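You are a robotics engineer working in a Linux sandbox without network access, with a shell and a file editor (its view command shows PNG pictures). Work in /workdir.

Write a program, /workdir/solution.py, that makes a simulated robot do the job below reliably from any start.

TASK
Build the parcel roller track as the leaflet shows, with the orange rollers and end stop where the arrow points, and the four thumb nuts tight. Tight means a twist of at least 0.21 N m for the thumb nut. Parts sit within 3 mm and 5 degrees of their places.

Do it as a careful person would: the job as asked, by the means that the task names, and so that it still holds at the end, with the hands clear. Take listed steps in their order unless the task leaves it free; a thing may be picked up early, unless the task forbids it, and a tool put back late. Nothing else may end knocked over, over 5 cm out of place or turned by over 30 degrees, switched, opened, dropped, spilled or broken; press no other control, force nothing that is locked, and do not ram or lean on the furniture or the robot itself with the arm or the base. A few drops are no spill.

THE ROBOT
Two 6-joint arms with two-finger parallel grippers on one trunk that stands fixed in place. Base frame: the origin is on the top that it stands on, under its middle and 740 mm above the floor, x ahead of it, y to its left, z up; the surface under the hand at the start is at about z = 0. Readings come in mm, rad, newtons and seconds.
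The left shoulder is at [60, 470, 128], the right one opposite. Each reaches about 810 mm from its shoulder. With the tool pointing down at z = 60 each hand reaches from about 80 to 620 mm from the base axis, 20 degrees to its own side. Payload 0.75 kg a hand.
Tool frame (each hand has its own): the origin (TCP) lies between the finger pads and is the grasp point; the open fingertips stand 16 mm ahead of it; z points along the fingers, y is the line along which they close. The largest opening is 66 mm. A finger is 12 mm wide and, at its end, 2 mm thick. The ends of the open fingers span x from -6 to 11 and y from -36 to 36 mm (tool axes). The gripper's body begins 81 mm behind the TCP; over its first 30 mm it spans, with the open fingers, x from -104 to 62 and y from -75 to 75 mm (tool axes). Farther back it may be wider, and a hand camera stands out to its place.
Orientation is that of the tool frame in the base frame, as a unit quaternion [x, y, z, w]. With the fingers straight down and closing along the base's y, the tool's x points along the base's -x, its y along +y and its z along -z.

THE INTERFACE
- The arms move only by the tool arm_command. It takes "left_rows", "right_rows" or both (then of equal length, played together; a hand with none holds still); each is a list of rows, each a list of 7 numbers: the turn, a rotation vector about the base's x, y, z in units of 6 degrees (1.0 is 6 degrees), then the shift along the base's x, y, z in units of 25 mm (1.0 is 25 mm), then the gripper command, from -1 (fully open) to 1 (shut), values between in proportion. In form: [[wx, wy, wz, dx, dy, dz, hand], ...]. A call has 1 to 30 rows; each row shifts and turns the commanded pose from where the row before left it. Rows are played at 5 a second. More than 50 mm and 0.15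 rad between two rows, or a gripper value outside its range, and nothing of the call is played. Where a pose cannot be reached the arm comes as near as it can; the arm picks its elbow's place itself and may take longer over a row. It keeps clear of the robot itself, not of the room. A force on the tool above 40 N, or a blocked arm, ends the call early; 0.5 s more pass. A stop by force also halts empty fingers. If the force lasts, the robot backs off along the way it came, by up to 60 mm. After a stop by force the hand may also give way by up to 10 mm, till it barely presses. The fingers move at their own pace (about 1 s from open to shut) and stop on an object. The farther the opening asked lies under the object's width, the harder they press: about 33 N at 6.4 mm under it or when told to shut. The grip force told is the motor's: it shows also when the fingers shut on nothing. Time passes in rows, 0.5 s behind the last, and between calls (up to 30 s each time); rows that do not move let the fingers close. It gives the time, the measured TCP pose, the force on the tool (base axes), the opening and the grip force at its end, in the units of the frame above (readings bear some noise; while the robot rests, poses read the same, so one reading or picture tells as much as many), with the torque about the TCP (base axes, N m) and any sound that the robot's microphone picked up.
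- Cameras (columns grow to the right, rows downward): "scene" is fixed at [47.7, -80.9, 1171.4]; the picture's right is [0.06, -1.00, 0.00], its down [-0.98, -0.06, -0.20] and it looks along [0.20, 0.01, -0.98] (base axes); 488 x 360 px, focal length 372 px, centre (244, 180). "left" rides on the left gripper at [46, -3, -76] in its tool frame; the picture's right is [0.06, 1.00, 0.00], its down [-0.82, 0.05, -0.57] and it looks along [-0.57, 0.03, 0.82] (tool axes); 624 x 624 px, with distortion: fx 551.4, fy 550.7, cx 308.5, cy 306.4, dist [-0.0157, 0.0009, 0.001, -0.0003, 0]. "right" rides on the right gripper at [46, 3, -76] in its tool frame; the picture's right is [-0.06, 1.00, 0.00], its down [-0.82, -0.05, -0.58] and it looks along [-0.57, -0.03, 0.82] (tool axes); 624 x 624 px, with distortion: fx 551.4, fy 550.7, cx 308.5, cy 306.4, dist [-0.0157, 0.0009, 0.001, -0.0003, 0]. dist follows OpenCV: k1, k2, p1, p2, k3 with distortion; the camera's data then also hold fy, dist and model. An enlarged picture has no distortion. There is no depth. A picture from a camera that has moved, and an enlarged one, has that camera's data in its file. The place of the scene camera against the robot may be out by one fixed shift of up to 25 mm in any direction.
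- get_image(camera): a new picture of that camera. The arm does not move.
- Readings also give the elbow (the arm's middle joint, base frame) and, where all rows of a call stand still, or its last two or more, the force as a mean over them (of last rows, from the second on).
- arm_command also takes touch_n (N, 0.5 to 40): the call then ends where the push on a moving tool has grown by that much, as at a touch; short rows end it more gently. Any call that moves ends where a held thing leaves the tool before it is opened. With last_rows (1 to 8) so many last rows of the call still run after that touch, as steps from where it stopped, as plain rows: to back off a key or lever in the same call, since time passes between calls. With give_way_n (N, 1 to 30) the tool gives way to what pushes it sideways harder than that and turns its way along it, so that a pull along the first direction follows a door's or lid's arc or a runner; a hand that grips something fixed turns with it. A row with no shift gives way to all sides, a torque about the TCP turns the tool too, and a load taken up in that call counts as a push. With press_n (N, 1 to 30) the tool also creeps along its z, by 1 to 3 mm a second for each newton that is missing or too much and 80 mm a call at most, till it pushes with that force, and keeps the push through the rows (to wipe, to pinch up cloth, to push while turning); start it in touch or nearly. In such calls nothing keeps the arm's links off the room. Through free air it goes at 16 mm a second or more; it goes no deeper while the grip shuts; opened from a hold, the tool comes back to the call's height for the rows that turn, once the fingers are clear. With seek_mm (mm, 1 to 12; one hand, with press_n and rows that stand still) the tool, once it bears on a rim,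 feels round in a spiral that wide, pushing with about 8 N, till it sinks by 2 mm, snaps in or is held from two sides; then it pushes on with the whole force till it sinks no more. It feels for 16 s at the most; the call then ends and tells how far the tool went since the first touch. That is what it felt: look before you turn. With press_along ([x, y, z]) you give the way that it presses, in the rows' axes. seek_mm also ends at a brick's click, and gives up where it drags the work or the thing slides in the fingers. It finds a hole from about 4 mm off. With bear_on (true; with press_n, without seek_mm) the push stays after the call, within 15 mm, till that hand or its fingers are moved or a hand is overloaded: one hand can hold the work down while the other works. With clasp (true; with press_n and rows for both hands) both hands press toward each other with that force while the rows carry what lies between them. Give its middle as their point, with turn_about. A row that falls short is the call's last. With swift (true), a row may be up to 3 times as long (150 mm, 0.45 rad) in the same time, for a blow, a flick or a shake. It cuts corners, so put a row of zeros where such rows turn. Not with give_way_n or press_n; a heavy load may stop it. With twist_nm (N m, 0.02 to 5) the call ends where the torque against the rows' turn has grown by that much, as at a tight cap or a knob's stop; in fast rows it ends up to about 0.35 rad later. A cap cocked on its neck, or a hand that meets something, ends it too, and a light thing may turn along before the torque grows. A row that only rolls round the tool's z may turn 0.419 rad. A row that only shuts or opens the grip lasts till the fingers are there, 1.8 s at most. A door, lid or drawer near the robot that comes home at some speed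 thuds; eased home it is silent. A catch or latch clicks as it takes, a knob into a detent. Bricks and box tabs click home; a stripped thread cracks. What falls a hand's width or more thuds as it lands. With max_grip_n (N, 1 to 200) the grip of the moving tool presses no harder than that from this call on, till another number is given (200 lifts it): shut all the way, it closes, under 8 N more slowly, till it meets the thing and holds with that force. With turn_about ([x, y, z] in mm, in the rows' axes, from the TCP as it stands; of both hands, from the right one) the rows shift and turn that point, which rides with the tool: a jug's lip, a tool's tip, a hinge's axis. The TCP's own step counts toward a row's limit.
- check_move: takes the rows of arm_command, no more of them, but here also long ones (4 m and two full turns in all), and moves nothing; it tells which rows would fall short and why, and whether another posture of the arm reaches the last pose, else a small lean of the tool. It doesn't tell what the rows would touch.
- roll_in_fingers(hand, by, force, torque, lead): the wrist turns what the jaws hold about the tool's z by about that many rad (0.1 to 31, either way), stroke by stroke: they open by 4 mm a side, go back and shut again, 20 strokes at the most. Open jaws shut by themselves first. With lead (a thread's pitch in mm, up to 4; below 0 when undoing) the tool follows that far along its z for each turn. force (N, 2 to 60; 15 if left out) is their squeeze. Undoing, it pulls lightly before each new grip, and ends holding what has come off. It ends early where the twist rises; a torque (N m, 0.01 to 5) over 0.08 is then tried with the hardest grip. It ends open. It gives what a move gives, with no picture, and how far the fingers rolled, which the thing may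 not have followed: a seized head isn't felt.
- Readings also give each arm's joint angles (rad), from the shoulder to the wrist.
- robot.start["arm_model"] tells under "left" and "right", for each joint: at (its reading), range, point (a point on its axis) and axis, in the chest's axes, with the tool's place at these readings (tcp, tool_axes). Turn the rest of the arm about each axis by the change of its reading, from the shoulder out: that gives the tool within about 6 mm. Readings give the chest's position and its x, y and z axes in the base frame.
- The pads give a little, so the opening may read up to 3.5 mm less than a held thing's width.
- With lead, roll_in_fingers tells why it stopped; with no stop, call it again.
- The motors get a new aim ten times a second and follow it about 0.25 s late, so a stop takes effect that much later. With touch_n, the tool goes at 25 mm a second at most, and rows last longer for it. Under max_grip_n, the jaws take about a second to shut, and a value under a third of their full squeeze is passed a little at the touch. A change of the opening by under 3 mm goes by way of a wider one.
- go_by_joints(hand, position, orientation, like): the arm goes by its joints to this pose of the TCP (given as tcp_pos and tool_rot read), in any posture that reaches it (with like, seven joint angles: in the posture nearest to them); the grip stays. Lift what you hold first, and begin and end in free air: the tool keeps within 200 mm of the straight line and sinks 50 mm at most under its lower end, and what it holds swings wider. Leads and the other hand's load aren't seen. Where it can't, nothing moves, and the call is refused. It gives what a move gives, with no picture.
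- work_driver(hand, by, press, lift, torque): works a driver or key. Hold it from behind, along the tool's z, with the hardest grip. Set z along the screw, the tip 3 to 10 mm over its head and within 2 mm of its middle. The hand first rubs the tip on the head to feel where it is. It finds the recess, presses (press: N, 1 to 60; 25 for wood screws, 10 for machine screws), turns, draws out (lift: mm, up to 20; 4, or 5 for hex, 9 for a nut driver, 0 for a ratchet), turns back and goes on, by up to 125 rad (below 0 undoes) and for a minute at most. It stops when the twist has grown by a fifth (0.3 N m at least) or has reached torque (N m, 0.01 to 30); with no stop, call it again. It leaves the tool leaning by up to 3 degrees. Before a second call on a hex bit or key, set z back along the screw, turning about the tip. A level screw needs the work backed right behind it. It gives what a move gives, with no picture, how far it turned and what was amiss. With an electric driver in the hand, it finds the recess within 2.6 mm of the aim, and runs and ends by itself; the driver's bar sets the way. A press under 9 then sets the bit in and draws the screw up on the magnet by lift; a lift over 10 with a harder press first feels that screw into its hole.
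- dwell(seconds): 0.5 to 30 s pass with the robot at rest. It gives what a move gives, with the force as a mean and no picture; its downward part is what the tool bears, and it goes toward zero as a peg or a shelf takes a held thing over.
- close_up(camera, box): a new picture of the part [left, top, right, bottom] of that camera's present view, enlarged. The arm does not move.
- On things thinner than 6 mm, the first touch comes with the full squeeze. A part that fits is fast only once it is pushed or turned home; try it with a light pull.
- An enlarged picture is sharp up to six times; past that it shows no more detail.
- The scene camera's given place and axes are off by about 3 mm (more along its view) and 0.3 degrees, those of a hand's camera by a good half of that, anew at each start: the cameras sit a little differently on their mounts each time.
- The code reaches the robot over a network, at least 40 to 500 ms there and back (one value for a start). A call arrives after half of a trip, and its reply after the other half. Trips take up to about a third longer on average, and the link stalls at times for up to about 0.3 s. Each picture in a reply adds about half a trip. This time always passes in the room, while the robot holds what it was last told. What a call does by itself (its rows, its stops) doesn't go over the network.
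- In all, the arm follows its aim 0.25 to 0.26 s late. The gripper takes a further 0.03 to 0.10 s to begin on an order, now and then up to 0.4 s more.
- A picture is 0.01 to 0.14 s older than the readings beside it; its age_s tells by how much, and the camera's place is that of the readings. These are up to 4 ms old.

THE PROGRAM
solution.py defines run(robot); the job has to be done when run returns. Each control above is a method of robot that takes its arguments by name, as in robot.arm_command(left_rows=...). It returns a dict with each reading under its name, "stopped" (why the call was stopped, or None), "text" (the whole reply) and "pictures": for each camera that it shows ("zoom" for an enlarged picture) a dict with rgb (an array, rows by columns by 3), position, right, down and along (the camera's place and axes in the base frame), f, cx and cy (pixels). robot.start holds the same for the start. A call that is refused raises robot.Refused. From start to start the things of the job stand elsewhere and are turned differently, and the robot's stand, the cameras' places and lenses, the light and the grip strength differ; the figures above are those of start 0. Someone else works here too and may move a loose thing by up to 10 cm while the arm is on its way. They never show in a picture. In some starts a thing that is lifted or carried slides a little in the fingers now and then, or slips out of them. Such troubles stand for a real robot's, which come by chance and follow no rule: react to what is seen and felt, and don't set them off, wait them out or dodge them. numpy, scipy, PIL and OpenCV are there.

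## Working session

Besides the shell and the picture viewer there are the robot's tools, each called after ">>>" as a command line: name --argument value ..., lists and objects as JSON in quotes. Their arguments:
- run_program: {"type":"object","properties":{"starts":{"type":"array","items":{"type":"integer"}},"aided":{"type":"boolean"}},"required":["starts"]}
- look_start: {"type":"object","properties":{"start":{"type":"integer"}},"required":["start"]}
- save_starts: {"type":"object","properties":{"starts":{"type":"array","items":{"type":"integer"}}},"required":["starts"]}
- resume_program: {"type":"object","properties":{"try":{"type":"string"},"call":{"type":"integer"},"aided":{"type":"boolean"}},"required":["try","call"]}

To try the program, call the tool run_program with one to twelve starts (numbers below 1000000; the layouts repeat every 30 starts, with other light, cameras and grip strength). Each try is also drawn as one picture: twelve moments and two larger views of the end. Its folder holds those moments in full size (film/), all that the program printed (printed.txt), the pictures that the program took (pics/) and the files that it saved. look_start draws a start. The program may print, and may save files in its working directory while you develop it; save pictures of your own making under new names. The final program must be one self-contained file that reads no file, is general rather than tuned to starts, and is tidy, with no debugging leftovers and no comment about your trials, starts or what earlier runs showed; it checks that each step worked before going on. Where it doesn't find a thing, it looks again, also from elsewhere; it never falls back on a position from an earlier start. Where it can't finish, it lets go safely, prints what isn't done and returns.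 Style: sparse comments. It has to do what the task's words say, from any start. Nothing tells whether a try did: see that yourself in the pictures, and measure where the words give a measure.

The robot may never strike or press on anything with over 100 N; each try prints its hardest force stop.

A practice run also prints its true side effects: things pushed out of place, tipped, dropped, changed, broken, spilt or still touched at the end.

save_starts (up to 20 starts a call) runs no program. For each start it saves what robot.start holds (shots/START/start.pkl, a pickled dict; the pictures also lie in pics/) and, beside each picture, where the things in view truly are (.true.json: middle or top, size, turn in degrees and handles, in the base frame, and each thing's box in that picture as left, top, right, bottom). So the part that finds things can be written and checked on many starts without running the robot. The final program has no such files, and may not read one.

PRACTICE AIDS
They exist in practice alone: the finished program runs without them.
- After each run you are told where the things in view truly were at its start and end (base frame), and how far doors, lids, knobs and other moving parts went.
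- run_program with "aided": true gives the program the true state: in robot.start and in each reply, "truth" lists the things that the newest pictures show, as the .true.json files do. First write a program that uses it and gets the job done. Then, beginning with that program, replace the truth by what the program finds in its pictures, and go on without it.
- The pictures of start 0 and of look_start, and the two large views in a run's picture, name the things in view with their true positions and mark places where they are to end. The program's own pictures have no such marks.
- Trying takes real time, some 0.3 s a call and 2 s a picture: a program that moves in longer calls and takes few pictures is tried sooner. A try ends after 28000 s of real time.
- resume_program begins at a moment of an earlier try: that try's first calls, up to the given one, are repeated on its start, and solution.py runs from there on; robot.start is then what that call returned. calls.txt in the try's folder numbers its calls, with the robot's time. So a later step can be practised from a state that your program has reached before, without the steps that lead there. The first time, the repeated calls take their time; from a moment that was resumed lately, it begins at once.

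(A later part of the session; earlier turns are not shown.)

View /workdir/view/a.png

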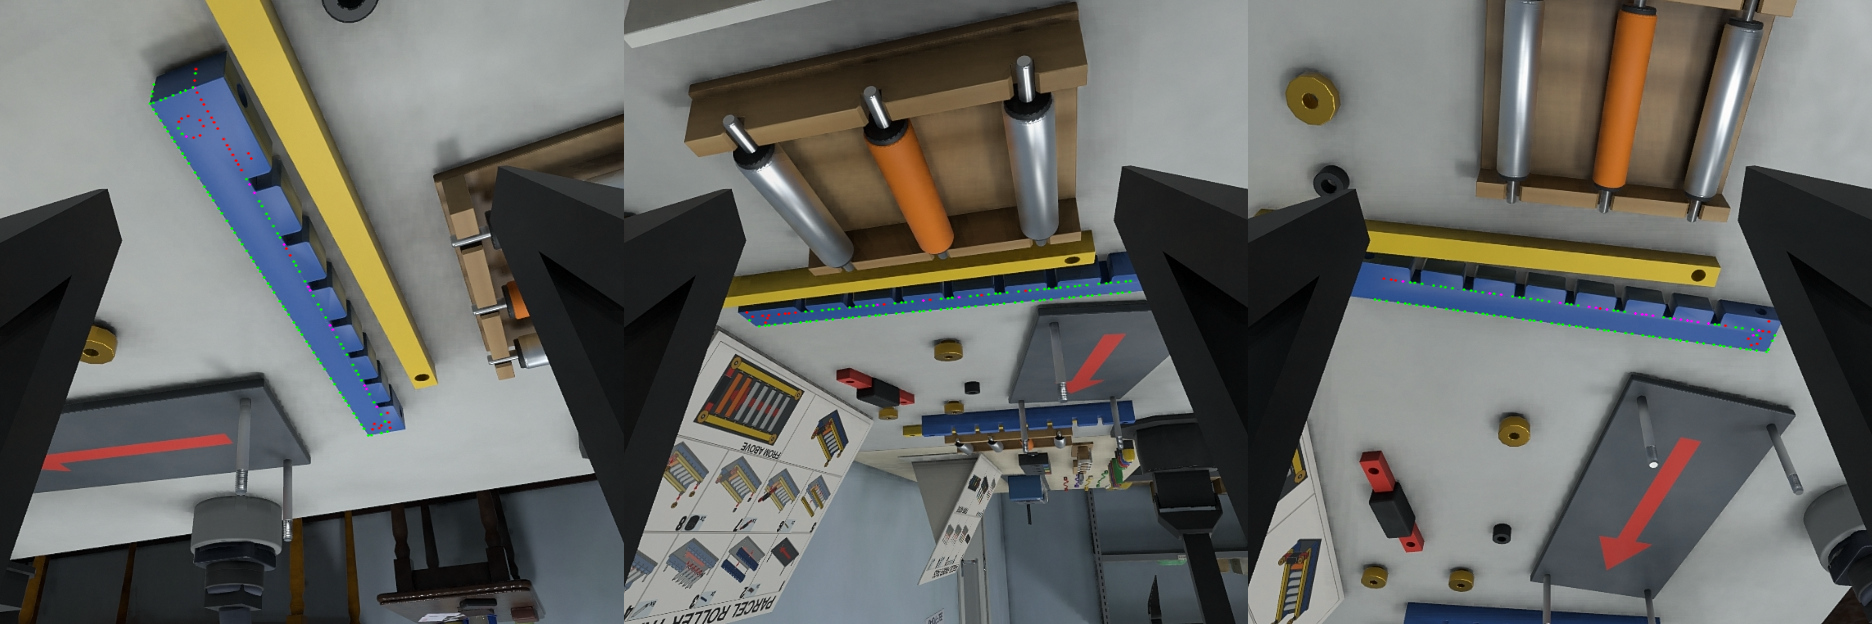

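```bash
cd /workdir && ls && wc -l src/*.py && cat src/a_base.py src/b_shapes.py
```

```text
dev
pics
runs
shots
solution.py
src
src_030
start0
view
    94 src/a_base.py
   200 src/b_shapes.py
   187 src/c_view.py
   184 src/d_arm.py
   350 src/e_world.py
   237 src/f_find.py
   268 src/g_plan.py
   196 src/h_rig.py
   648 src/i_job.py
  2364 total
"""Builds the parcel roller track. Lengths are in mm, angles in rad."""
import os
from collections import namedtuple

os.environ.setdefault('OPENBLAS_NUM_THREADS', '1')

import cv2
import numpy as np
from scipy.linalg import block_diag
from scipy.optimize import linear_sum_assignment
from scipy.spatial import ConvexHull
from scipy.spatial.distance import cdist
from scipy.spatial.transform import Rotation

cv2.setNumThreads(1)
PI = np.pi
DEG = PI / 180


# ---------------------------------------------------------------- poses

def pose(p=(0, 0, 0), R=None):
    T = np.eye(4)
    T[:3, 3] = p
    if R is not None:
        T[:3, :3] = R
    return T


def turn(axis, angle):
    """Rotation about x, y or z, or a stack of them."""
    i, j = {'x': (1, 2), 'y': (2, 0), 'z': (0, 1)}[axis]
    T = np.tile(np.eye(4), np.shape(angle) + (1, 1))
    T[..., i, i] = T[..., j, j] = np.cos(angle)
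    T[..., j, i] = np.sin(angle)
    T[..., i, j] = -np.sin(angle)
    return T


def shift(x=0., y=0., z=0.):
    return pose((x, y, z))


def flat(x, y, z, yaw):
    return shift(x, y, z) @ turn('z', yaw)


def inv(T):
    return np.linalg.inv(T)


def exp6(x):
    return pose(x[:3], cv2.Rodrigues(np.array(x[3:], float))[0])


def log6(T):
    return np.r_[T[:3, 3], Rotation.from_matrix(T[:3, :3]).as_rotvec()]


def apply(T, X):
    return np.asarray(X, float) @ np.swapaxes(T[..., :3, :3], -1, -2) + (T[:3, 3] if T.ndim == 2 else T[..., None, :3, 3])


def adjoint(T):
    """Maps a small motion in the frame T to the same motion about the base's origin."""
    R, A = T[:3, :3], np.zeros((6, 6))
    A[:3, :3] = A[3:, 3:] = R
    A[:3, 3:] = np.cross(T[:3, 3], R.T).T
    return A


def norm(v):
    return np.linalg.norm(v, axis=-1)


def unit(v):
    return v / np.maximum(norm(v), 1e-12)[..., None]


def wrap(a):
    return (a + PI) % (2 * PI) - PI


def yaw_of(T):
    return np.arctan2(T[1, 0], T[0, 0])


def between(A, B, t):
    """Poses on the straight way from A to B."""
    d = log6(inv(A) @ B)
    return np.array([A @ exp6(d * k) for k in t])


DOWN = turn('y', PI)


# ---------------------------------------------------------------- the kit

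TABLE, GREY, RED, BLUE, YELLOW, BLACK, STEEL, ORANGE, WOOD, BRASS, ROBOT, HOLE = range(12)
CORNER, ROD, DECAL = range(3)
# Under its thread, a stud widens in a step.
STUD_X, STUD_Y, STUD_TOP, STUD_STEP = 142., 60., 78., 62.7
PITCH, TIGHT, FIRM = 1.25, .21, .36
NOTCHES = 36. * np.arange(-3, 4)
RACK_HEIGHT = 23.6
AXES = {'x': np.eye(3)[[1, 2, 0]], 'y': np.array([[1., 0, 0], [0, 0, 1], [0, -1, 0]]), 'z': np.eye(3)}


def circle(r, centre=(0, 0), n=32):
    a = np.arange(n) * 2 * PI / n
    return r * np.c_[np.cos(a), np.sin(a)] + centre


def rect(x0, x1, y0, y1):
    return np.array([[x0, y0], [x1, y0], [x1, y1], [x0, y1]], float)


def prism(poly, lo, hi, axis='z'):
    return np.array([[*p, z] for p in poly for z in (lo, hi)]) @ AXES[axis]


class Shape:
    """Convex solids, which hide and block, and the edges that a camera sees."""

    def __init__(self, rough=.17):
        self.solids, self.edges, self.boxes, self.rounding = [], [], [], []
        self.rough = rough

    def solid(self, points, material, axis='z', radius=0.):
        planes = np.unique(ConvexHull(points).equations.round(5), axis=0)
        self.solids.append((planes[:, :3], -planes[:, 3], material))
        self.boxes.append([np.min(points, 0), np.max(points, 0)])
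        self.rounding.append((AXES[axis], radius))
        return self

    def edge(self, a, b, n1, n2, material, kind, radius=0.):
        self.edges.append(np.r_[a, b, n1, n2, material, kind, radius])

    def outline(self, poly, lo, hi, material, radius, axis='z', sides=True, bottom=True):
        M = AXES[axis]
        d = unit(np.roll(poly, -1, 0) - poly)
        n = np.c_[d[:, 1], -d[:, 0], 0 * d[:, 0]] @ M
        for i, (a, b) in enumerate(zip(poly, np.roll(poly, -1, 0))):
            for z, face in [(hi, M[2])] + [(lo, -M[2])] * bottom:
                self.edge(np.r_[a, z] @ M, np.r_[b, z] @ M, n[i], face, material, CORNER, radius)
            if sides and d[i - 1, 0] * d[i, 1] > d[i - 1, 1] * d[i, 0]:
                self.edge(np.r_[a, lo] @ M, np.r_[a, hi] @ M, n[i - 1], n[i], material, CORNER, radius)
        return self

    def box(self, x, y, height, material, radius, bottom=True):
        poly = rect(-x, x, -y, y)
        return self.solid(prism(poly, 0, height), material).outline(poly, 0, height, material, radius, bottom=bottom)

    def rod(self, r, lo, hi, material, radius, centre=(0, 0), axis='z'):
        M = AXES[axis]
        self.solid(prism(circle(1.02 * r, centre, 12), lo, hi, axis), material, axis, r)
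        for a, b in (lo, hi), (hi, lo):
            self.edge(np.r_[centre, a] @ M, np.r_[centre, b] @ M, M[0], M[1], material, ROD, r)
        return self if radius is None else self.outline(circle(r, centre), lo, hi, material, radius, axis, sides=False)

    def stud(self, centre):
        rim = np.c_[circle(3, centre, 24), np.full(24, STUD_TOP)]
        for a, b in zip(rim, np.roll(rim, -1, 0)):
            self.edge(a, b, unit(np.cross(unit(b - a), [0, 0, 1]) + [0, 0, 1]), [0, 0, 1], STEEL, CORNER)
        return self.rod(3.9, 10, STUD_TOP - 2, STEEL, None, centre).solid(prism(circle(3.1, centre, 8), 70, STUD_TOP), STEEL)

    def decal(self, poly, z, material, up=1):
        for a, b in zip(poly, np.roll(poly, -1, 0)):
            d = unit(b - a)
            self.edge(np.r_[a, z], np.r_[b, z], [0, 0, up], [d[1], -d[0], 0], material, DECAL)
        return self

    def holes(self, r, xs, top):
        for x in xs:
            self.decal(circle(r, (x, 0)), top, HOLE).decal(circle(r, (x, 0)), 0, HOLE, -1)
        return self

    def done(self):
        self.boxes = np.array(self.boxes)
        self.lo, self.hi = self.boxes[:, 0].min(0), self.boxes[:, 1].max(0)
        self.middle, self.size = (self.lo + self.hi) / 2, norm(self.hi - self.lo) / 2
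        if self.edges:
            E = np.array(self.edges)
            length = norm(E[:, 3:6] - E[:, :3])
            n = np.maximum(1, length.round()).astype(int)
            t = np.concatenate([(np.arange(k) + .5) / k for k in n])[:, None]
            self.E, self.step = np.repeat(E, n, 0), np.repeat(length / n, n)
            self.X = self.E[:, :3] * (1 - t) + self.E[:, 3:6] * t
            self.tangent = unit(self.E[:, 3:6] - self.E[:, :3])
            self.rank = np.arange(len(t)) * 0.6180339887 % 1
            self.skin = self.X[self.rank < self.step / 12]
        return self

    def contour(self, k, eye):
        """The edge points k seen from eye: place, outward direction, whether shown, whether an inner crease."""
        E, X = self.E[k], self.X[k]
        n1, n2, kind, r = E[:, 6:9], E[:, 9:12], E[:, 13:14], E[:, 14:]
        v = unit(eye - X)
        f1, f2 = (n1 * v).sum(1, keepdims=True), (n2 * v).sum(1, keepdims=True)
        crease = (kind == CORNER) & (f1 > 0) & (f2 > 0)
        out = unit(np.cross(self.tangent[k], v))
        side = (out * np.where(crease, n1 - n2, np.where(kind == DECAL, n2, n1 + n2))).sum(1, keepdims=True)
        out = np.where((side < 0) & (kind != ROD), -out, out)
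        shown = (kind == ROD) | (f1 > .15 * (kind == DECAL)) | (kind == CORNER) & (f2 > 0)
        X = X - (kind == CORNER) * r * (n1 + n2) / (1 + (n1 * n2).sum(1, keepdims=True))
        shown &= ~crease | ~np.isin(E[:, 12:13], (BLACK, BRASS))
        return X + r * np.where(crease, unit(n1 + n2), out), out, shown[:, 0], crease[:, 0]


def bed_shape():
    arrow = np.array([[-108.3, -10], [52.7, -10], [52.7, -29.7], [113.1, 0], [52.7, 29.7], [52.7, 10], [-108.3, 10]])
    s = Shape().box(160, 75, 10, GREY, .9, bottom=False).decal(arrow, 10.35, RED)
    s.solid(prism(arrow[[0, 1, 5, 6]], 1, 10.35), RED).solid(prism(arrow[2:5], 1, 10.35), RED)
    for centre in rect(-STUD_X, STUD_X, -STUD_Y, STUD_Y):
        s.stud(centre)
    return s.done()


def rail_shape():
    w, c, floor = 3.5, 1.5, 19.7
    poly = [(-156, 0), (156, 0), (156, 30)]
    for x in NOTCHES[::-1]:
        poly += [(x + w + c, 30), (x + w, 30 - c), (x + w, floor), (x - w, floor), (x - w, 30 - c), (x - w - c, 30)]
    s = Shape().outline(np.array(poly + [(-156, 30)], float), -9, 9, BLUE, .55, 'y')
    s.solid(prism(rect(-156, 156, -9, 9), 0, floor), BLUE)
    for a, b in zip(np.r_[-156, NOTCHES + w], np.r_[NOTCHES - w, 156]):
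        tooth = [(a, floor), (b, floor), (b, 30 - c), (b - c * (b < 156), 30), (a + c * (a > -156), 30), (a, 30 - c)]
        s.solid(prism(tooth, -9, 9, 'y'), BLUE)
    return s.holes(4.75, (-STUD_X, STUD_X), 30).done()


def roller_shape(material):
    s = Shape(.25).rod(10, -46.1, 46.1, material, .6, axis='x').rod(9, -49.1, 49.1, BLACK, .4, axis='x')
    return s.rod(3, -66, 66, STEEL, .4, axis='x').done()


def nut_shape():
    head = circle(14, n=12) @ turn('z', 15 * DEG)[:2, :2]
    s = Shape(.3).solid(prism(head, 5, 15), BRASS, radius=14).outline(head, 5, 15, BRASS, .3)
    return s.rod(7.7, 0, 5, BRASS, .1).decal(circle(4.3), 15, HOLE).done()


def block(x0, x1, y0, y1, z0, z1, material=ROBOT, shape=None):
    return (shape or Shape()).solid(prism(rect(x0, x1, y0, y1), z0, z1), material)


SHAPES = {
    'bed': bed_shape(),
    'rail': rail_shape(),
    'steel': roller_shape(STEEL),
    'orange': roller_shape(ORANGE),
    'bar': Shape().box(156, 8, 16, YELLOW, .5).holes(4.75, (-STUD_X, STUD_X), 16).done(),
    'stop': Shape().box(74, 9, 12, RED, .5).box(30, 13, 24, BLACK, 3, bottom=False).holes(4.75, (-STUD_Y, STUD_Y), 12).done(),
    'spacer': Shape().rod(9.5, 0, 12, BLACK, .4).holes(4.65, [0], 12).done(),
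    'nut': nut_shape(),
}
COUNT = {'bed': 1, 'rail': 2, 'bar': 2, 'stop': 1, 'orange': 2, 'steel': 5, 'nut': 4, 'spacer': 2}
NAMES = {'rail': 'notched rail', 'steel': 'steel roller', 'orange': 'brake roller', 'bar': 'guide bar', 'stop': 'end stop',
         'spacer': 'spacer', 'nut': 'thumb nut'}
GOALS = {
    'rail': [shift(0, y, 10.6) for y in (-STUD_Y, STUD_Y)],
    'steel': [flat(x, 0, 33.3, PI / 2) for x in NOTCHES[:5]],
    'orange': [flat(x, 0, 33.3, PI / 2) for x in NOTCHES[5:]],
    'bar': [shift(0, y, 40.6) for y in (-STUD_Y, STUD_Y)],
    'stop': [flat(STUD_X, 0, 56.6, PI / 2)],
    'spacer': [shift(-STUD_X, y, 56.6) for y in (-STUD_Y, STUD_Y)],
    'nut': [shift(x, y, 68.6) for x, y in rect(-STUD_X, STUD_X, -STUD_Y, STUD_Y)],
}
ROLLERS, ROUND = ('steel', 'orange'), ('spacer', 'nut')
BEAMS = {'rail': BLUE, 'bar': YELLOW, 'stop': RED}
# For each kind, the sections to hold it by: width, bottom, top, the fingertips' height over the bottom, offsets along it.
SECTIONS = {'rail': [(18, 0, 30, 6, (0, 18, -18, 54, -54, 90, -90))], 'bar': [(16, 0, 16, 4, (0, 18, -18, 54, -54, 90, -90))],
            'stop': [(26, 0, 24, 5, (0, 12, -12)), (18, 0, 12, 3, (48, -48))], 'steel': [(20, -10, 10, 2, (0,))],
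            'orange': [(20, -10, 10, 2, (0,))], 'spacer': [(19, 0, 12, 2.5, (0,))], 'nut': [(27, 0, 15, 3, (0,))]}
RACK = block(-66, 66, -29, 29, 0, 6, WOOD)
RACK = block(52, 62, -29, 29, 0, 27, WOOD, block(-62, -52, -29, 29, 0, 27, WOOD, RACK)).done()
MAST = Shape().rod(50, 0, 55, ROBOT, None).rod(37, 0, 105, ROBOT, None).rod(19, 0, 700, ROBOT, None).done()
FOOT = Shape().rod(112, 0, 40, ROBOT, None).rod(62, 0, 175, ROBOT, None).done()
LEAFLET = block(0, 150, -216, 216, 0, 320).done()

# A finger's cross-sections in the tool frame: z, x from, x to, inner y, outer y.
FINGER = np.array([[16, -3, 8, 0, 2], [-36, -22, 24, 3.8, 23.5], [-54, -29, 29, 5.3, 26.5], [-81, -21, 21, 7, 26.5]])
PALM = block(-30, 30, -77, 77, -125, -81, shape=block(-40, 40, -40, 40, -245, -125))
PALM = block(-128, -30, -26, 26, -142, -84, shape=block(30, 62, -12, 12, -92, -66, shape=PALM)).done()
LINK = block(-36, 36, -36, 36, 0, 300, shape=block(-60, 60, -50, 50, -55, 55)).done()


def finger_shape(side, grow=1.2):
    points = [[x, side * y, z + grow] for z, x0, x1, y0, y1 in FINGER
              for x in (x0 - grow, x1 + grow) for y in (y0 - grow / 2, y1 + grow)]
    return Shape().solid(np.array(points), ROBOT).done()


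FINGERS = {side: finger_shape(side) for side in (-1, 1)}
```

```bash
cd /workdir && cat src/c_view.py src/d_arm.py
```

```text
# ---------------------------------------------------------------- pictures

# For each material, the ranges of log(red/green), log(blue/green) and brightness, with the table as white.
LOOK = np.float32([
    [-.12, .16, -.22, .12, .40, 1.5],
    [-.20, .08, -.08, .20, .12, .72],
    [.60, 1.5, -.30, .20, .15, 1.1],
    [-.95, -.25, .35, 1.0, .08, .95],
    [.03, .36, -1.5, -.55, .20, 1.3],
    [-.20, .20, -.20, .20, .00, .36],
    [-.25, .30, -.45, .25, .22, 2.2],
    [.50, 1.1, -1.3, -.45, .20, 1.2],
    [.12, .42, -.58, -.22, .18, 1.1],
    [.15, .55, -1.5, -.55, .18, 1.3],
    [-.20, .20, -.20, .20, .00, .45],
    [-2., 2.0, -2.0, 2.0, .00, 2.0]])


def traits(colour):
    q = np.log(np.maximum(colour, 0) + np.float32(.04))
    return q[..., 0] - q[..., 1], q[..., 2] - q[..., 1], (colour[..., 0] + colour[..., 1] + colour[..., 2]) / 3


def likeness(seen, material, give=(.12, .12, .1)):
    B = LOOK[material]
    return np.exp(-.5 * sum((np.maximum(np.maximum(B[..., 2 * i] - t, t - B[..., 2 * i + 1]), 0) / give[i]) ** 2
                            for i, t in enumerate(seen)))


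def cast(eye, rays, bodies):
    """Depth, material and body that each ray meets first."""
    depth = eye[2] / np.maximum(-rays[:, 2], 1e-6)
    material, who = np.zeros(len(rays), int), np.full(len(rays), -1)
    ahead = unit(rays)
    for i, (shape, T) in enumerate(bodies):
        c = apply(T, shape.middle) - eye
        k = np.flatnonzero(ahead @ c >= np.sqrt(c @ c - shape.size ** 2)) if norm(c) > shape.size else np.arange(len(rays))
        o, d = (eye - T[:3, 3]) @ T[:3, :3], rays[k] @ T[:3, :3] + 1e-9
        t0, t1 = (shape.lo - o) / d, (shape.hi - o) / d
        inside = np.maximum(np.minimum(t0, t1).max(1), 0) < np.maximum(t0, t1).min(1)
        k, d = k[inside], d[inside]
        for normals, offsets, m in shape.solids if len(k) else ():
            slope = normals @ d.T + 1e-12
            t = (offsets - normals @ o)[:, None] / slope
            near, far = np.where(slope < 0, t, 0).max(0), np.where(slope > 0, t, 1e9).min(0)
            hit = (near > 0) & (near < far) & (near < depth[k])
            depth[k[hit]], material[k[hit]], who[k[hit]] = near[hit], m, i
    return depth, material, who


class View:
    def __init__(self, camera, picture):
        self.camera, self.rgb = camera, np.asarray(picture['rgb'], np.uint8)
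        self.size = np.array(self.rgb.shape[1::-1])
        self.f = np.array([picture['f'], picture.get('fy') or picture['f']], float)
        self.c = np.array([picture['cx'], picture['cy']]) - .5
        self.k = np.zeros(5) if picture.get('dist') is None else np.array(picture['dist'], float)
        U, _, V = np.linalg.svd(np.c_[picture['right'], picture['down'], picture['along']])
        self.given = pose(picture['position'], U @ V)

    def pixels(self, Xc):
        x = Xc[..., :2] / np.maximum(Xc[..., 2:], 1e-3)
        r2, p = np.minimum((x * x).sum(-1, keepdims=True), 4), self.k[[3, 2]]
        return (x * (1 + r2 * (self.k[0] + r2 * self.k[1]) + 2 * (x @ p)[..., None]) + r2 * p) * self.f + self.c

    def rays(self, u):
        x = np.c_[(u - self.c) / self.f, np.ones(len(u))]
        for _ in range(2):
            x[:, :2] += (u - self.pixels(x)) / self.f
        return x

    def within(self, u, margin=4):
        return ((u >= margin) & (u <= self.size - 1 - margin)).all(-1)

    def balance(self, Tc, bodies, white):
        """Scales the colours so that the table is white; gives the table's colour."""
        u = np.stack(np.meshgrid(*[np.linspace(3, n - 4, 36).astype(int) for n in self.size]), -1).reshape(-1, 2)
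        rays = self.rays(u) @ Tc[:3, :3].T
        depth, _, who = cast(Tc[:3, 3], rays, bodies)
        X = Tc[:3, 3] + rays * depth[:, None]
        colour = self.rgb[u[:, 1], u[:, 0]] + 1.
        tinted = colour / (white if white is not None else colour.mean())
        plain = (who < 0) & (abs(X[:, 0] - 280) < 280) & (abs(X[:, 1]) < 560) & (colour.min(1) > 12)
        plain &= np.ptp(tinted, axis=1) < (.35 if white is None else .18) * tinted.mean(1)
        if white is not None:
            plain &= tinted.mean(1) > .68
        if plain.sum() > 60 or white is None:
            colour = colour[plain if plain.any() else ...]
            level = colour.sum(1)
            white = np.median(colour[(level >= np.percentile(level, 55)) & (level <= np.percentile(level, 92))], 0)
        self.image = (self.rgb / white).astype(np.float32)
        return white

    def samples(self, Tc, bodies, wanted, gap=7):
        """Points on those edges of the wanted bodies that this picture should show."""
        found = [np.zeros((0, 12))]
        for i in wanted:
            shape, T = bodies[i]
            M = inv(Tc) @ T
            centre = apply(M, shape.middle)
            reach = shape.size * self.f[0] / max(centre[2] - shape.size, 1)
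            if centre[2] < -shape.size or centre[2] > shape.size and not self.within(self.pixels(centre), -1.5 * reach):
                continue
            spacing = np.clip(shape.size * self.f[0] / max(centre[2], 20) / 8, 2, gap)
            k = np.flatnonzero(shape.rank < self.f[0] / np.maximum(apply(M, shape.X)[:, 2], 20) * shape.step / spacing)
            X, out, shown, crease = shape.contour(k, inv(M)[:3, 3])
            Xc = apply(M, X)
            u = self.pixels(Xc)
            along = 10 * (self.pixels(apply(M, X + .1 * shape.tangent[k])) - u)
            n = unit(along[:, ::-1] * [1, -1])
            n *= np.sign(((self.pixels(apply(M, X + .1 * out)) - u) * n).sum(1, keepdims=True))
            keep = shown & (Xc[:, 2] > 20) & self.within(u) & (shape.rank[k] < norm(along) * shape.step[k] / spacing)
            found.append(np.c_[np.full(len(k), i), X, u, n, Xc[:, 2], crease, shape.E[k, 12:14]][keep])
        A = np.vstack(found)
        body, u, n, z, material, kind = A[:, 0], A[:, 4:6], A[:, 6:8], A[:, 8], A[:, 10], A[:, 11]
        off = n * np.maximum(2.5, .6 * self.f[0] / z)[:, None]
        depth, met, who = (a.reshape(3, -1) for a in
                           cast(Tc[:3, 3], self.rays(np.vstack([u - off, u + off, u])) @ Tc[:3, :3].T, bodies))
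        keep = (who[0] == body) & ((met[0] == material) | (kind == DECAL)) & ((met[1] == material) == (A[:, 9] > 0))
        keep &= (depth[2] > z - np.where(kind == ROD, 12, 4)) & ((depth[1] > z - 3) | (who[1] == body))
        S = dict(body=body.astype(int), X=A[:, 1:4], u=u, n=n, z=z, inner=material.astype(int), outer=met[1])
        return {name: a[keep] for name, a in S.items()}

    def match(self, S, u, reach):
        """Looks across each sample for its edge, up to reach pixels from u; gives the offsets and how well they fit."""
        R = int(np.ceil(reach.max()))
        k = np.arange(-R - 3, R + 4, dtype=np.float32)
        u, n = np.float32(u), np.float32(S['n'])
        P = sum(cv2.remap(self.image, u[:, :1] + n[:, :1] * k + a * n[:, 1:], u[:, 1:] + n[:, 1:] * k - a * n[:, :1],
                          cv2.INTER_LINEAR, borderMode=cv2.BORDER_REPLICATE) for a in (-1.2, 0, 1.2)) / 3
        slope = np.sqrt(((P[:, 2:] - P[:, :-2]) ** 2).sum(2)) / 2
        before, g, after = slope[:, 1:-3], slope[:, 2:-2], slope[:, 3:-1]
        i, j = np.nonzero((g >= before) & (g > after) & (g > .012) & (abs(k[3:-3]) <= reach[:, None] + .5))
        inner, outer, beyond = S['inner'][i], S['outer'][i], traits(P[i, j + 6])
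        fits = likeness(beyond, outer)
        distinct = (inner != outer) & (inner != STEEL) & (inner != HOLE) & (outer != STEEL)
        fits = np.where(distinct, np.maximum(fits, .3) * (1.05 - likeness(beyond, inner) * (1 - fits)),
                        np.maximum(fits, .3 * (inner == STEEL)))
        fits *= likeness(traits(P[i, j]), inner) * g[i, j] / (g[i, j] + .04)
        score = np.zeros(g.shape)
        score[i, j] = fits * np.exp(-.6 * (k[3:-3][j] / reach[i]) ** 2)
        i, j = np.arange(len(g)), score.argmax(1)
        a, b, c = before[i, j], g[i, j], after[i, j]
        return j - R + np.clip(.5 * (a - c) / np.minimum(a - 2 * b + c, -1e-6), -.5, .5), score[i, j] * (score[i, j] > .08)

    def best_shift(self, sets, reach):
        """Of several sets of samples, the one that a shift of up to reach pixels lays best on the picture."""
        step = int(np.clip(reach // 16, 2, 6))
        R = int(reach // step) + 1
        small = traits(cv2.resize(self.image, None, fx=1 / step, fy=1 / step, interpolation=cv2.INTER_AREA))
        maps = [np.pad(likeness(small, m), R + 4, constant_values=.3) for m in range(HOLE)]
        best = (-1, 0, np.zeros(2))
        for index, S in enumerate(sets):
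            k = np.flatnonzero((S['inner'] != S['outer']) & (S['inner'] != HOLE))
            k = k[::len(k) // 300 + 1]
            a, b = ((S['u'][k] + s * (step + 1) * S['n'][k] + .5) // step + 4 for s in (-1, 1))
            total = np.zeros((2 * R + 1,) * 2)
            for (x, y), (p, q), m in zip(a.astype(int), b.astype(int), S['inner'][k]):
                total += maps[m][y:y + 2 * R + 1, x:x + 2 * R + 1] * (1 - maps[m][q:q + 2 * R + 1, p:p + 2 * R + 1])
            total /= len(k) + 10
            if total.max() > best[0]:
                best = (total.max(), index, (np.array(np.unravel_index(total.argmax(), total.shape))[::-1] - R) * step)
        return best

    def from_above(self, Tc, xs, ys, z):
        """The picture laid on the level plane at height z, and where it covers that plane."""
        M = inv(Tc).astype(np.float32)
        Xc = np.float32(xs)[:, None, None] * M[:3, 0] + np.float32(ys)[None, :, None] * M[:3, 1] + (z * M[:3, 2] + M[:3, 3])
        u = self.pixels(Xc).astype(np.float32)
        return cv2.remap(self.image, u, None, cv2.INTER_LINEAR), self.within(u, 1) & (Xc[..., 2] > 30)


def stitch(whole, tiles):
    """One large picture from enlarged parts of a fixed camera's view."""
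    views = [View('scene', t) for t in tiles]
    f = views[0].f[0]
    corners = np.array([[(-v.c * f / v.f), ((v.size - v.c) * f / v.f)] for v in views])
    centre, size = -corners[:, 0].min(0), np.ptp(corners.reshape(-1, 2), axis=0).astype(int)
    rgb = np.zeros((size[1], size[0], 3), np.uint8)
    for v in [View('scene', whole)] + views:
        s = f / v.f[0]
        M = np.c_[s * np.eye(2), centre - s * v.c]
        cover = cv2.warpAffine(np.full(v.rgb.shape[:2], 255, np.uint8), M, tuple(size)) == 255
        rgb[cover] = cv2.warpAffine(v.rgb, M, tuple(size), flags=cv2.INTER_CUBIC, borderMode=cv2.BORDER_REPLICATE)[cover]
    return View('scene', dict(whole, rgb=rgb, f=f, fy=f, dist=None, cx=centre[0] + .5, cy=centre[1] + .5))


# ---------------------------------------------------------------- the arms

JOINTS = [0, 1, 3, 4, 5, 6]
# What is learnt about an arm, in groups of six: its joints' zeros, its foot, its sag, its camera's mount, and the rest.
ZERO, BASE, SAG, MOUNT, REST = (slice(6 * i, 6 * i + 6) for i in range(5))
ARM_DOUBT = np.r_[.03, .02, .025, .06, .05, .05, 2, 2, 2, .005, .005, .005, 0, .0006, .003, .008, .008, 0,
                  1.5, 1.5, 1.5, .004, .004, .004, .3, .3, .3, .001, .001, .001]
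WEIGHTS = np.array([1., .9, .9]) * 9.81e-3


def finger_points():
    z = 16 - np.array([0, 3, 7, 11, 16, 22, 29, 37, 46, 56, 70, 85])
    x0, x1, y0, y1 = (np.interp(-z, -FINGER[:, 0], FINGER[:, i]) for i in range(1, 5))
    return np.vstack([np.c_[x0 + (x1 - x0) * t, side * y, z]
                      for side in (-1, 1) for y, n in ((y0, 3), (y1, 5)) for t in np.linspace(0, 1, n)])


FINGER_POINTS = finger_points()
SPREAD = np.repeat([[0, -.5, 0], [0, .5, 0]], len(FINGER_POINTS) // 2, 0)
PALM_BALLS = np.array([[0, y, -108, 35] for y in (-56, -19, 19, 56)] + [
    [-55, 0, -113, 35], [-96, 0, -113, 37], [46, 0, -80, 19], [0, 0, -155, 48], [0, 0, -205, 50]], float)
HAND_BALLS = np.vstack([PALM_BALLS] + [[1, side * y, z, r] for side in (-1, 1)
                                       for y, z, r in ((19, 8, 12), (24, -14, 20), (32, -40, 28), (34, -64, 30))])


class Arm:
    def __init__(self, name, start):
        self.name, self.side = name, 1 if name == 'left' else -1
        model = start['arm_model'][name]
        point = np.array(model['point'], float)
        self.shoulder = point[1] + np.round(start['chest position'])
        self.lengths = norm(point[3] - point[1]), norm(point[5] - point[3]), norm(model['tcp'] - point[5])
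        self.bend = model['at'][3] - np.arccos(unit(point[3] - point[1]) @ unit(point[5] - point[3]))
        self.sign = np.where([1, 0, 0, 1, 0, 1], np.round(model['axis'][0][2]), 1)
        self.limits = np.array(model['range'])[JOINTS].T + [[.06], [-.06]]
        self.limits[0, [2, 3, 4]] = self.bend + .48, -1.6, .3
        self.limits[1, 3] = 1.6
        self.x = np.zeros(30)
        self.read(start)
        self.mount = inv(self.frames(self.a)[-1]) @ View(name, start['pictures'][name]).given
        self.squeeze, self.held, self.last_seen = -1., None, self.a
        self.drive = Drive(self)

    def read(self, reply):
        """Joint angles that fit both the joint readings and the finer reading of the TCP."""
        a = np.array(reply[self.name + '_joint angles'])[JOINTS] * self.sign
        F = self.frames(a)
        T = pose(reply[self.name + '_tcp_pos'], Rotation.from_quat(reply[self.name + '_tool_rot']).as_matrix())
        w = 1 / np.array([.1, .1, .1, .001, .001, .001])
        J = inv(adjoint(F[-1])) @ self.twists(F) * w[:, None]
        self.a = a + np.linalg.solve(J.T @ J + np.eye(6) / .0007 ** 2, J.T @ (w * log6(inv(F[-1]) @ T)))
        self.width = reply[self.name + '_grip_width']
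        self.twist = -np.array(reply[self.name + '_moment']) @ T[:3, 2]

    def frames(self, a):
        """The frames after the six joints, and the tool's, as the robot reckons them."""
        a = np.moveaxis(np.asarray(a), -1, 0)
        steps = [turn('y', a[1] + self.bend), shift(z=self.lengths[0]) @ turn('y', a[2] - self.bend),
                 shift(z=self.lengths[1]) @ turn('z', a[3]), turn('y', a[4]), turn('z', a[5]), shift(z=self.lengths[2])]
        F = [pose(self.shoulder) @ turn('z', a[0])]
        for step in steps:
            F.append(F[-1] @ step)
        return F

    def twists(self, F):
        axes = np.array([T[:3, i] for T, i in zip(F, (2, 1, 1, 2, 1, 2))])
        return np.c_[np.cross([T[:3, 3] for T in F[:6]], axes), axes].T

    def wrist(self, T):
        return T[..., :3, 3] - self.lengths[2] * T[..., :3, 2]

    def within_reach(self, T):
        """T, drawn towards the shoulder if it would stretch the arm too far."""
        w = self.wrist(T) - self.shoulder
        reach = max(.955 * sum(self.lengths[:2]), norm(self.wrist(self.tool()) - self.shoulder))
        return pose(unit(w) * min(0, reach - norm(w))) @ T

    def angles(self, T):
        upper, fore, _ = self.lengths
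        w = self.wrist(T) - self.shoulder
        swing = np.arctan2(w[..., 1], w[..., 0])
        elbow = np.arccos(np.clip(((w * w).sum(-1) - upper ** 2 - fore ** 2) / (2 * upper * fore), -1, np.cos(.36)))
        lean = np.arctan2(norm(w[..., :2]), w[..., 2]) - np.arctan2(fore * np.sin(elbow), upper + fore * np.cos(elbow))
        M = turn('y', -lean - elbow) @ turn('z', -swing) @ T
        return np.stack([swing, lean - self.bend, elbow + self.bend, np.arctan2(M[..., 1, 2], M[..., 0, 2]),
                         np.arccos(np.clip(M[..., 2, 2], -1, 1)), np.arctan2(M[..., 2, 1], -M[..., 2, 0])], -1)

    def loads(self, a):
        """Roughly, gravity's torque on each joint."""
        F = self.frames(a)
        p = [T[..., :3, 3] for T in F]
        masses = np.stack([(p[1] + p[2]) / 2, (p[2] + p[3]) / 2, .6 * p[3] + .4 * p[6]], -2)
        torque = []
        for i, (axis, first) in enumerate(zip((2, 1, 1, 2, 1, 2), (0, 0, 1, 2, 2, 2))):
            r = WEIGHTS[first:] @ (masses[..., first:, :] - p[i][..., None, :])
            torque.append(r[..., 0] * F[i][..., 1, axis] - r[..., 1] * F[i][..., 0, axis])
        return np.stack(torque, -1)

    def base(self):
        return pose(self.shoulder) @ exp6(self.x[BASE]) @ pose(-self.shoulder)

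    def true_frames(self, a):
        B = self.base()
        F = [B @ T for T in self.frames(a + self.x[ZERO] + self.x[SAG] * self.loads(a))]
        return F[:-1] + [F[-1] @ exp6(self.x[REST])]

    def tool(self, a=None):
        """Where the tool truly is at these readings."""
        return self.true_frames(self.a if a is None else a)[-1]

    def solve(self, T):
        """The readings at which the tool is truly at T."""
        a = self.angles(inv(self.base()) @ T @ inv(exp6(self.x[REST]))) - self.x[ZERO]
        return a - self.x[SAG] * self.loads(a)

    def aside(self, swing, radius, height):
        """A posture with the hand high up, swung out to the arm's own side."""
        return self.angles(pose(self.shoulder * [1, 1, 0]) @ turn('z', self.side * swing) @ shift(radius, 0, height) @ DOWN)

    def room(self, a):
        """How far the joints are from their limits."""
        return np.minimum(a - self.limits[0], self.limits[1] - a).min(-1)

    def bodies(self, a=None):
        F = self.true_frames(self.a if a is None else a)
        fingers = [(FINGERS[s], F[6] @ shift(y=s * self.width / 2)) for s in FINGERS]
        return fingers + [(PALM, F[6]), (LINK, F[1]), (LINK, F[2]), (FOOT, pose(self.shoulder * [1, 1, 0]))]

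    def balls(self, a):
        """Centres and radii of balls that cover the arm down to the palm."""
        F = self.true_frames(a)
        along = np.outer([0, 75, 150, 225], [0, 0, 1])
        centres = np.concatenate([apply(F[6], PALM_BALLS[:, :3]), apply(F[2], along), apply(F[1], along[3:])], -2)
        return centres, np.r_[PALM_BALLS[:, 3], 66, 46, 46, 46, 46]


# For each joint: its sag for each N m of load, and how far it trails through friction at no load and for each N m.
DROOP = np.array([0, 2.55, 2.15, 10, 3.2, 0]) / 1000
FRICTION = np.array([[2.5, 3.2, 7.3, 2.3, 2.9, 2.7], [0, 1.45, 0, 5, 5, 0]]) / 1000


class Drive:
    """A Kalman filter over where an arm's command stands, a drifting offset of each joint, and each joint's friction."""

    def __init__(self, arm):
        self.arm, self.offset, self.scale = arm, np.zeros(6), np.ones(6)
        self.P = np.diag(np.r_[np.zeros(6), np.full(6, .002), np.full(6, .25)] ** 2)
        self.resume()

    def friction(self, a):
        return FRICTION[0] + FRICTION[1] * abs(self.arm.loads(a))

    def aim(self, a, sliding):
        """The command that brings joints which slide that way to a."""
        return self.arm.frames(a - DROOP * self.arm.loads(a) - self.offset + self.scale * self.friction(a) * sliding)[-1]

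    def jacobian(self):
        F = self.arm.frames(self.arm.a)
        return inv(adjoint(F[-1]) @ block_diag(F[-1][:3, :3].T, np.eye(3))) @ self.arm.twists(F)

    def resume(self):
        """After a stop, the command is one that holds the arm where it is."""
        self.command = self.aim(self.arm.a, 0)
        A = self.jacobian() * self.friction(self.arm.a) * .7
        self.P[:6] = self.P[:, :6] = 0
        self.P[:6, :6] = A @ A.T

    def learn(self, start, goal, sliding):
        a, friction, way = self.arm.a, self.friction(goal), norm(goal - start)
        size, keep = np.sqrt(friction / .003), np.exp(-way / .15 - .05)
        error = np.clip(a - goal, -.02, .02) + (1 - keep) * self.offset
        self.offset *= keep
        self.P[6:12] *= keep
        self.P[:, 6:12] *= keep
        self.P[6:12, 6:12] += np.diag((1 - keep ** 2) * (.0023 * size) ** 2)
        k = (abs(sliding) == 1) & (((a - start) * sliding > .001) | (abs(goal - start) > .003))
        H = np.c_[inv(self.jacobian()), np.eye(6), -np.diag(friction * sliding)][k]
        gain = self.P @ H.T @ inv(H @ self.P @ H.T + np.diag((.002 * size[k]) ** 2))
        x = gain @ error[k]
        self.P -= gain @ H @ self.P
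        self.command = pose(x[:3]) @ self.command @ exp6(np.r_[0, 0, 0, x[3:6]])
        self.offset, self.scale = self.offset + x[6:12], np.clip(self.scale + x[12:], .4, 2)
```

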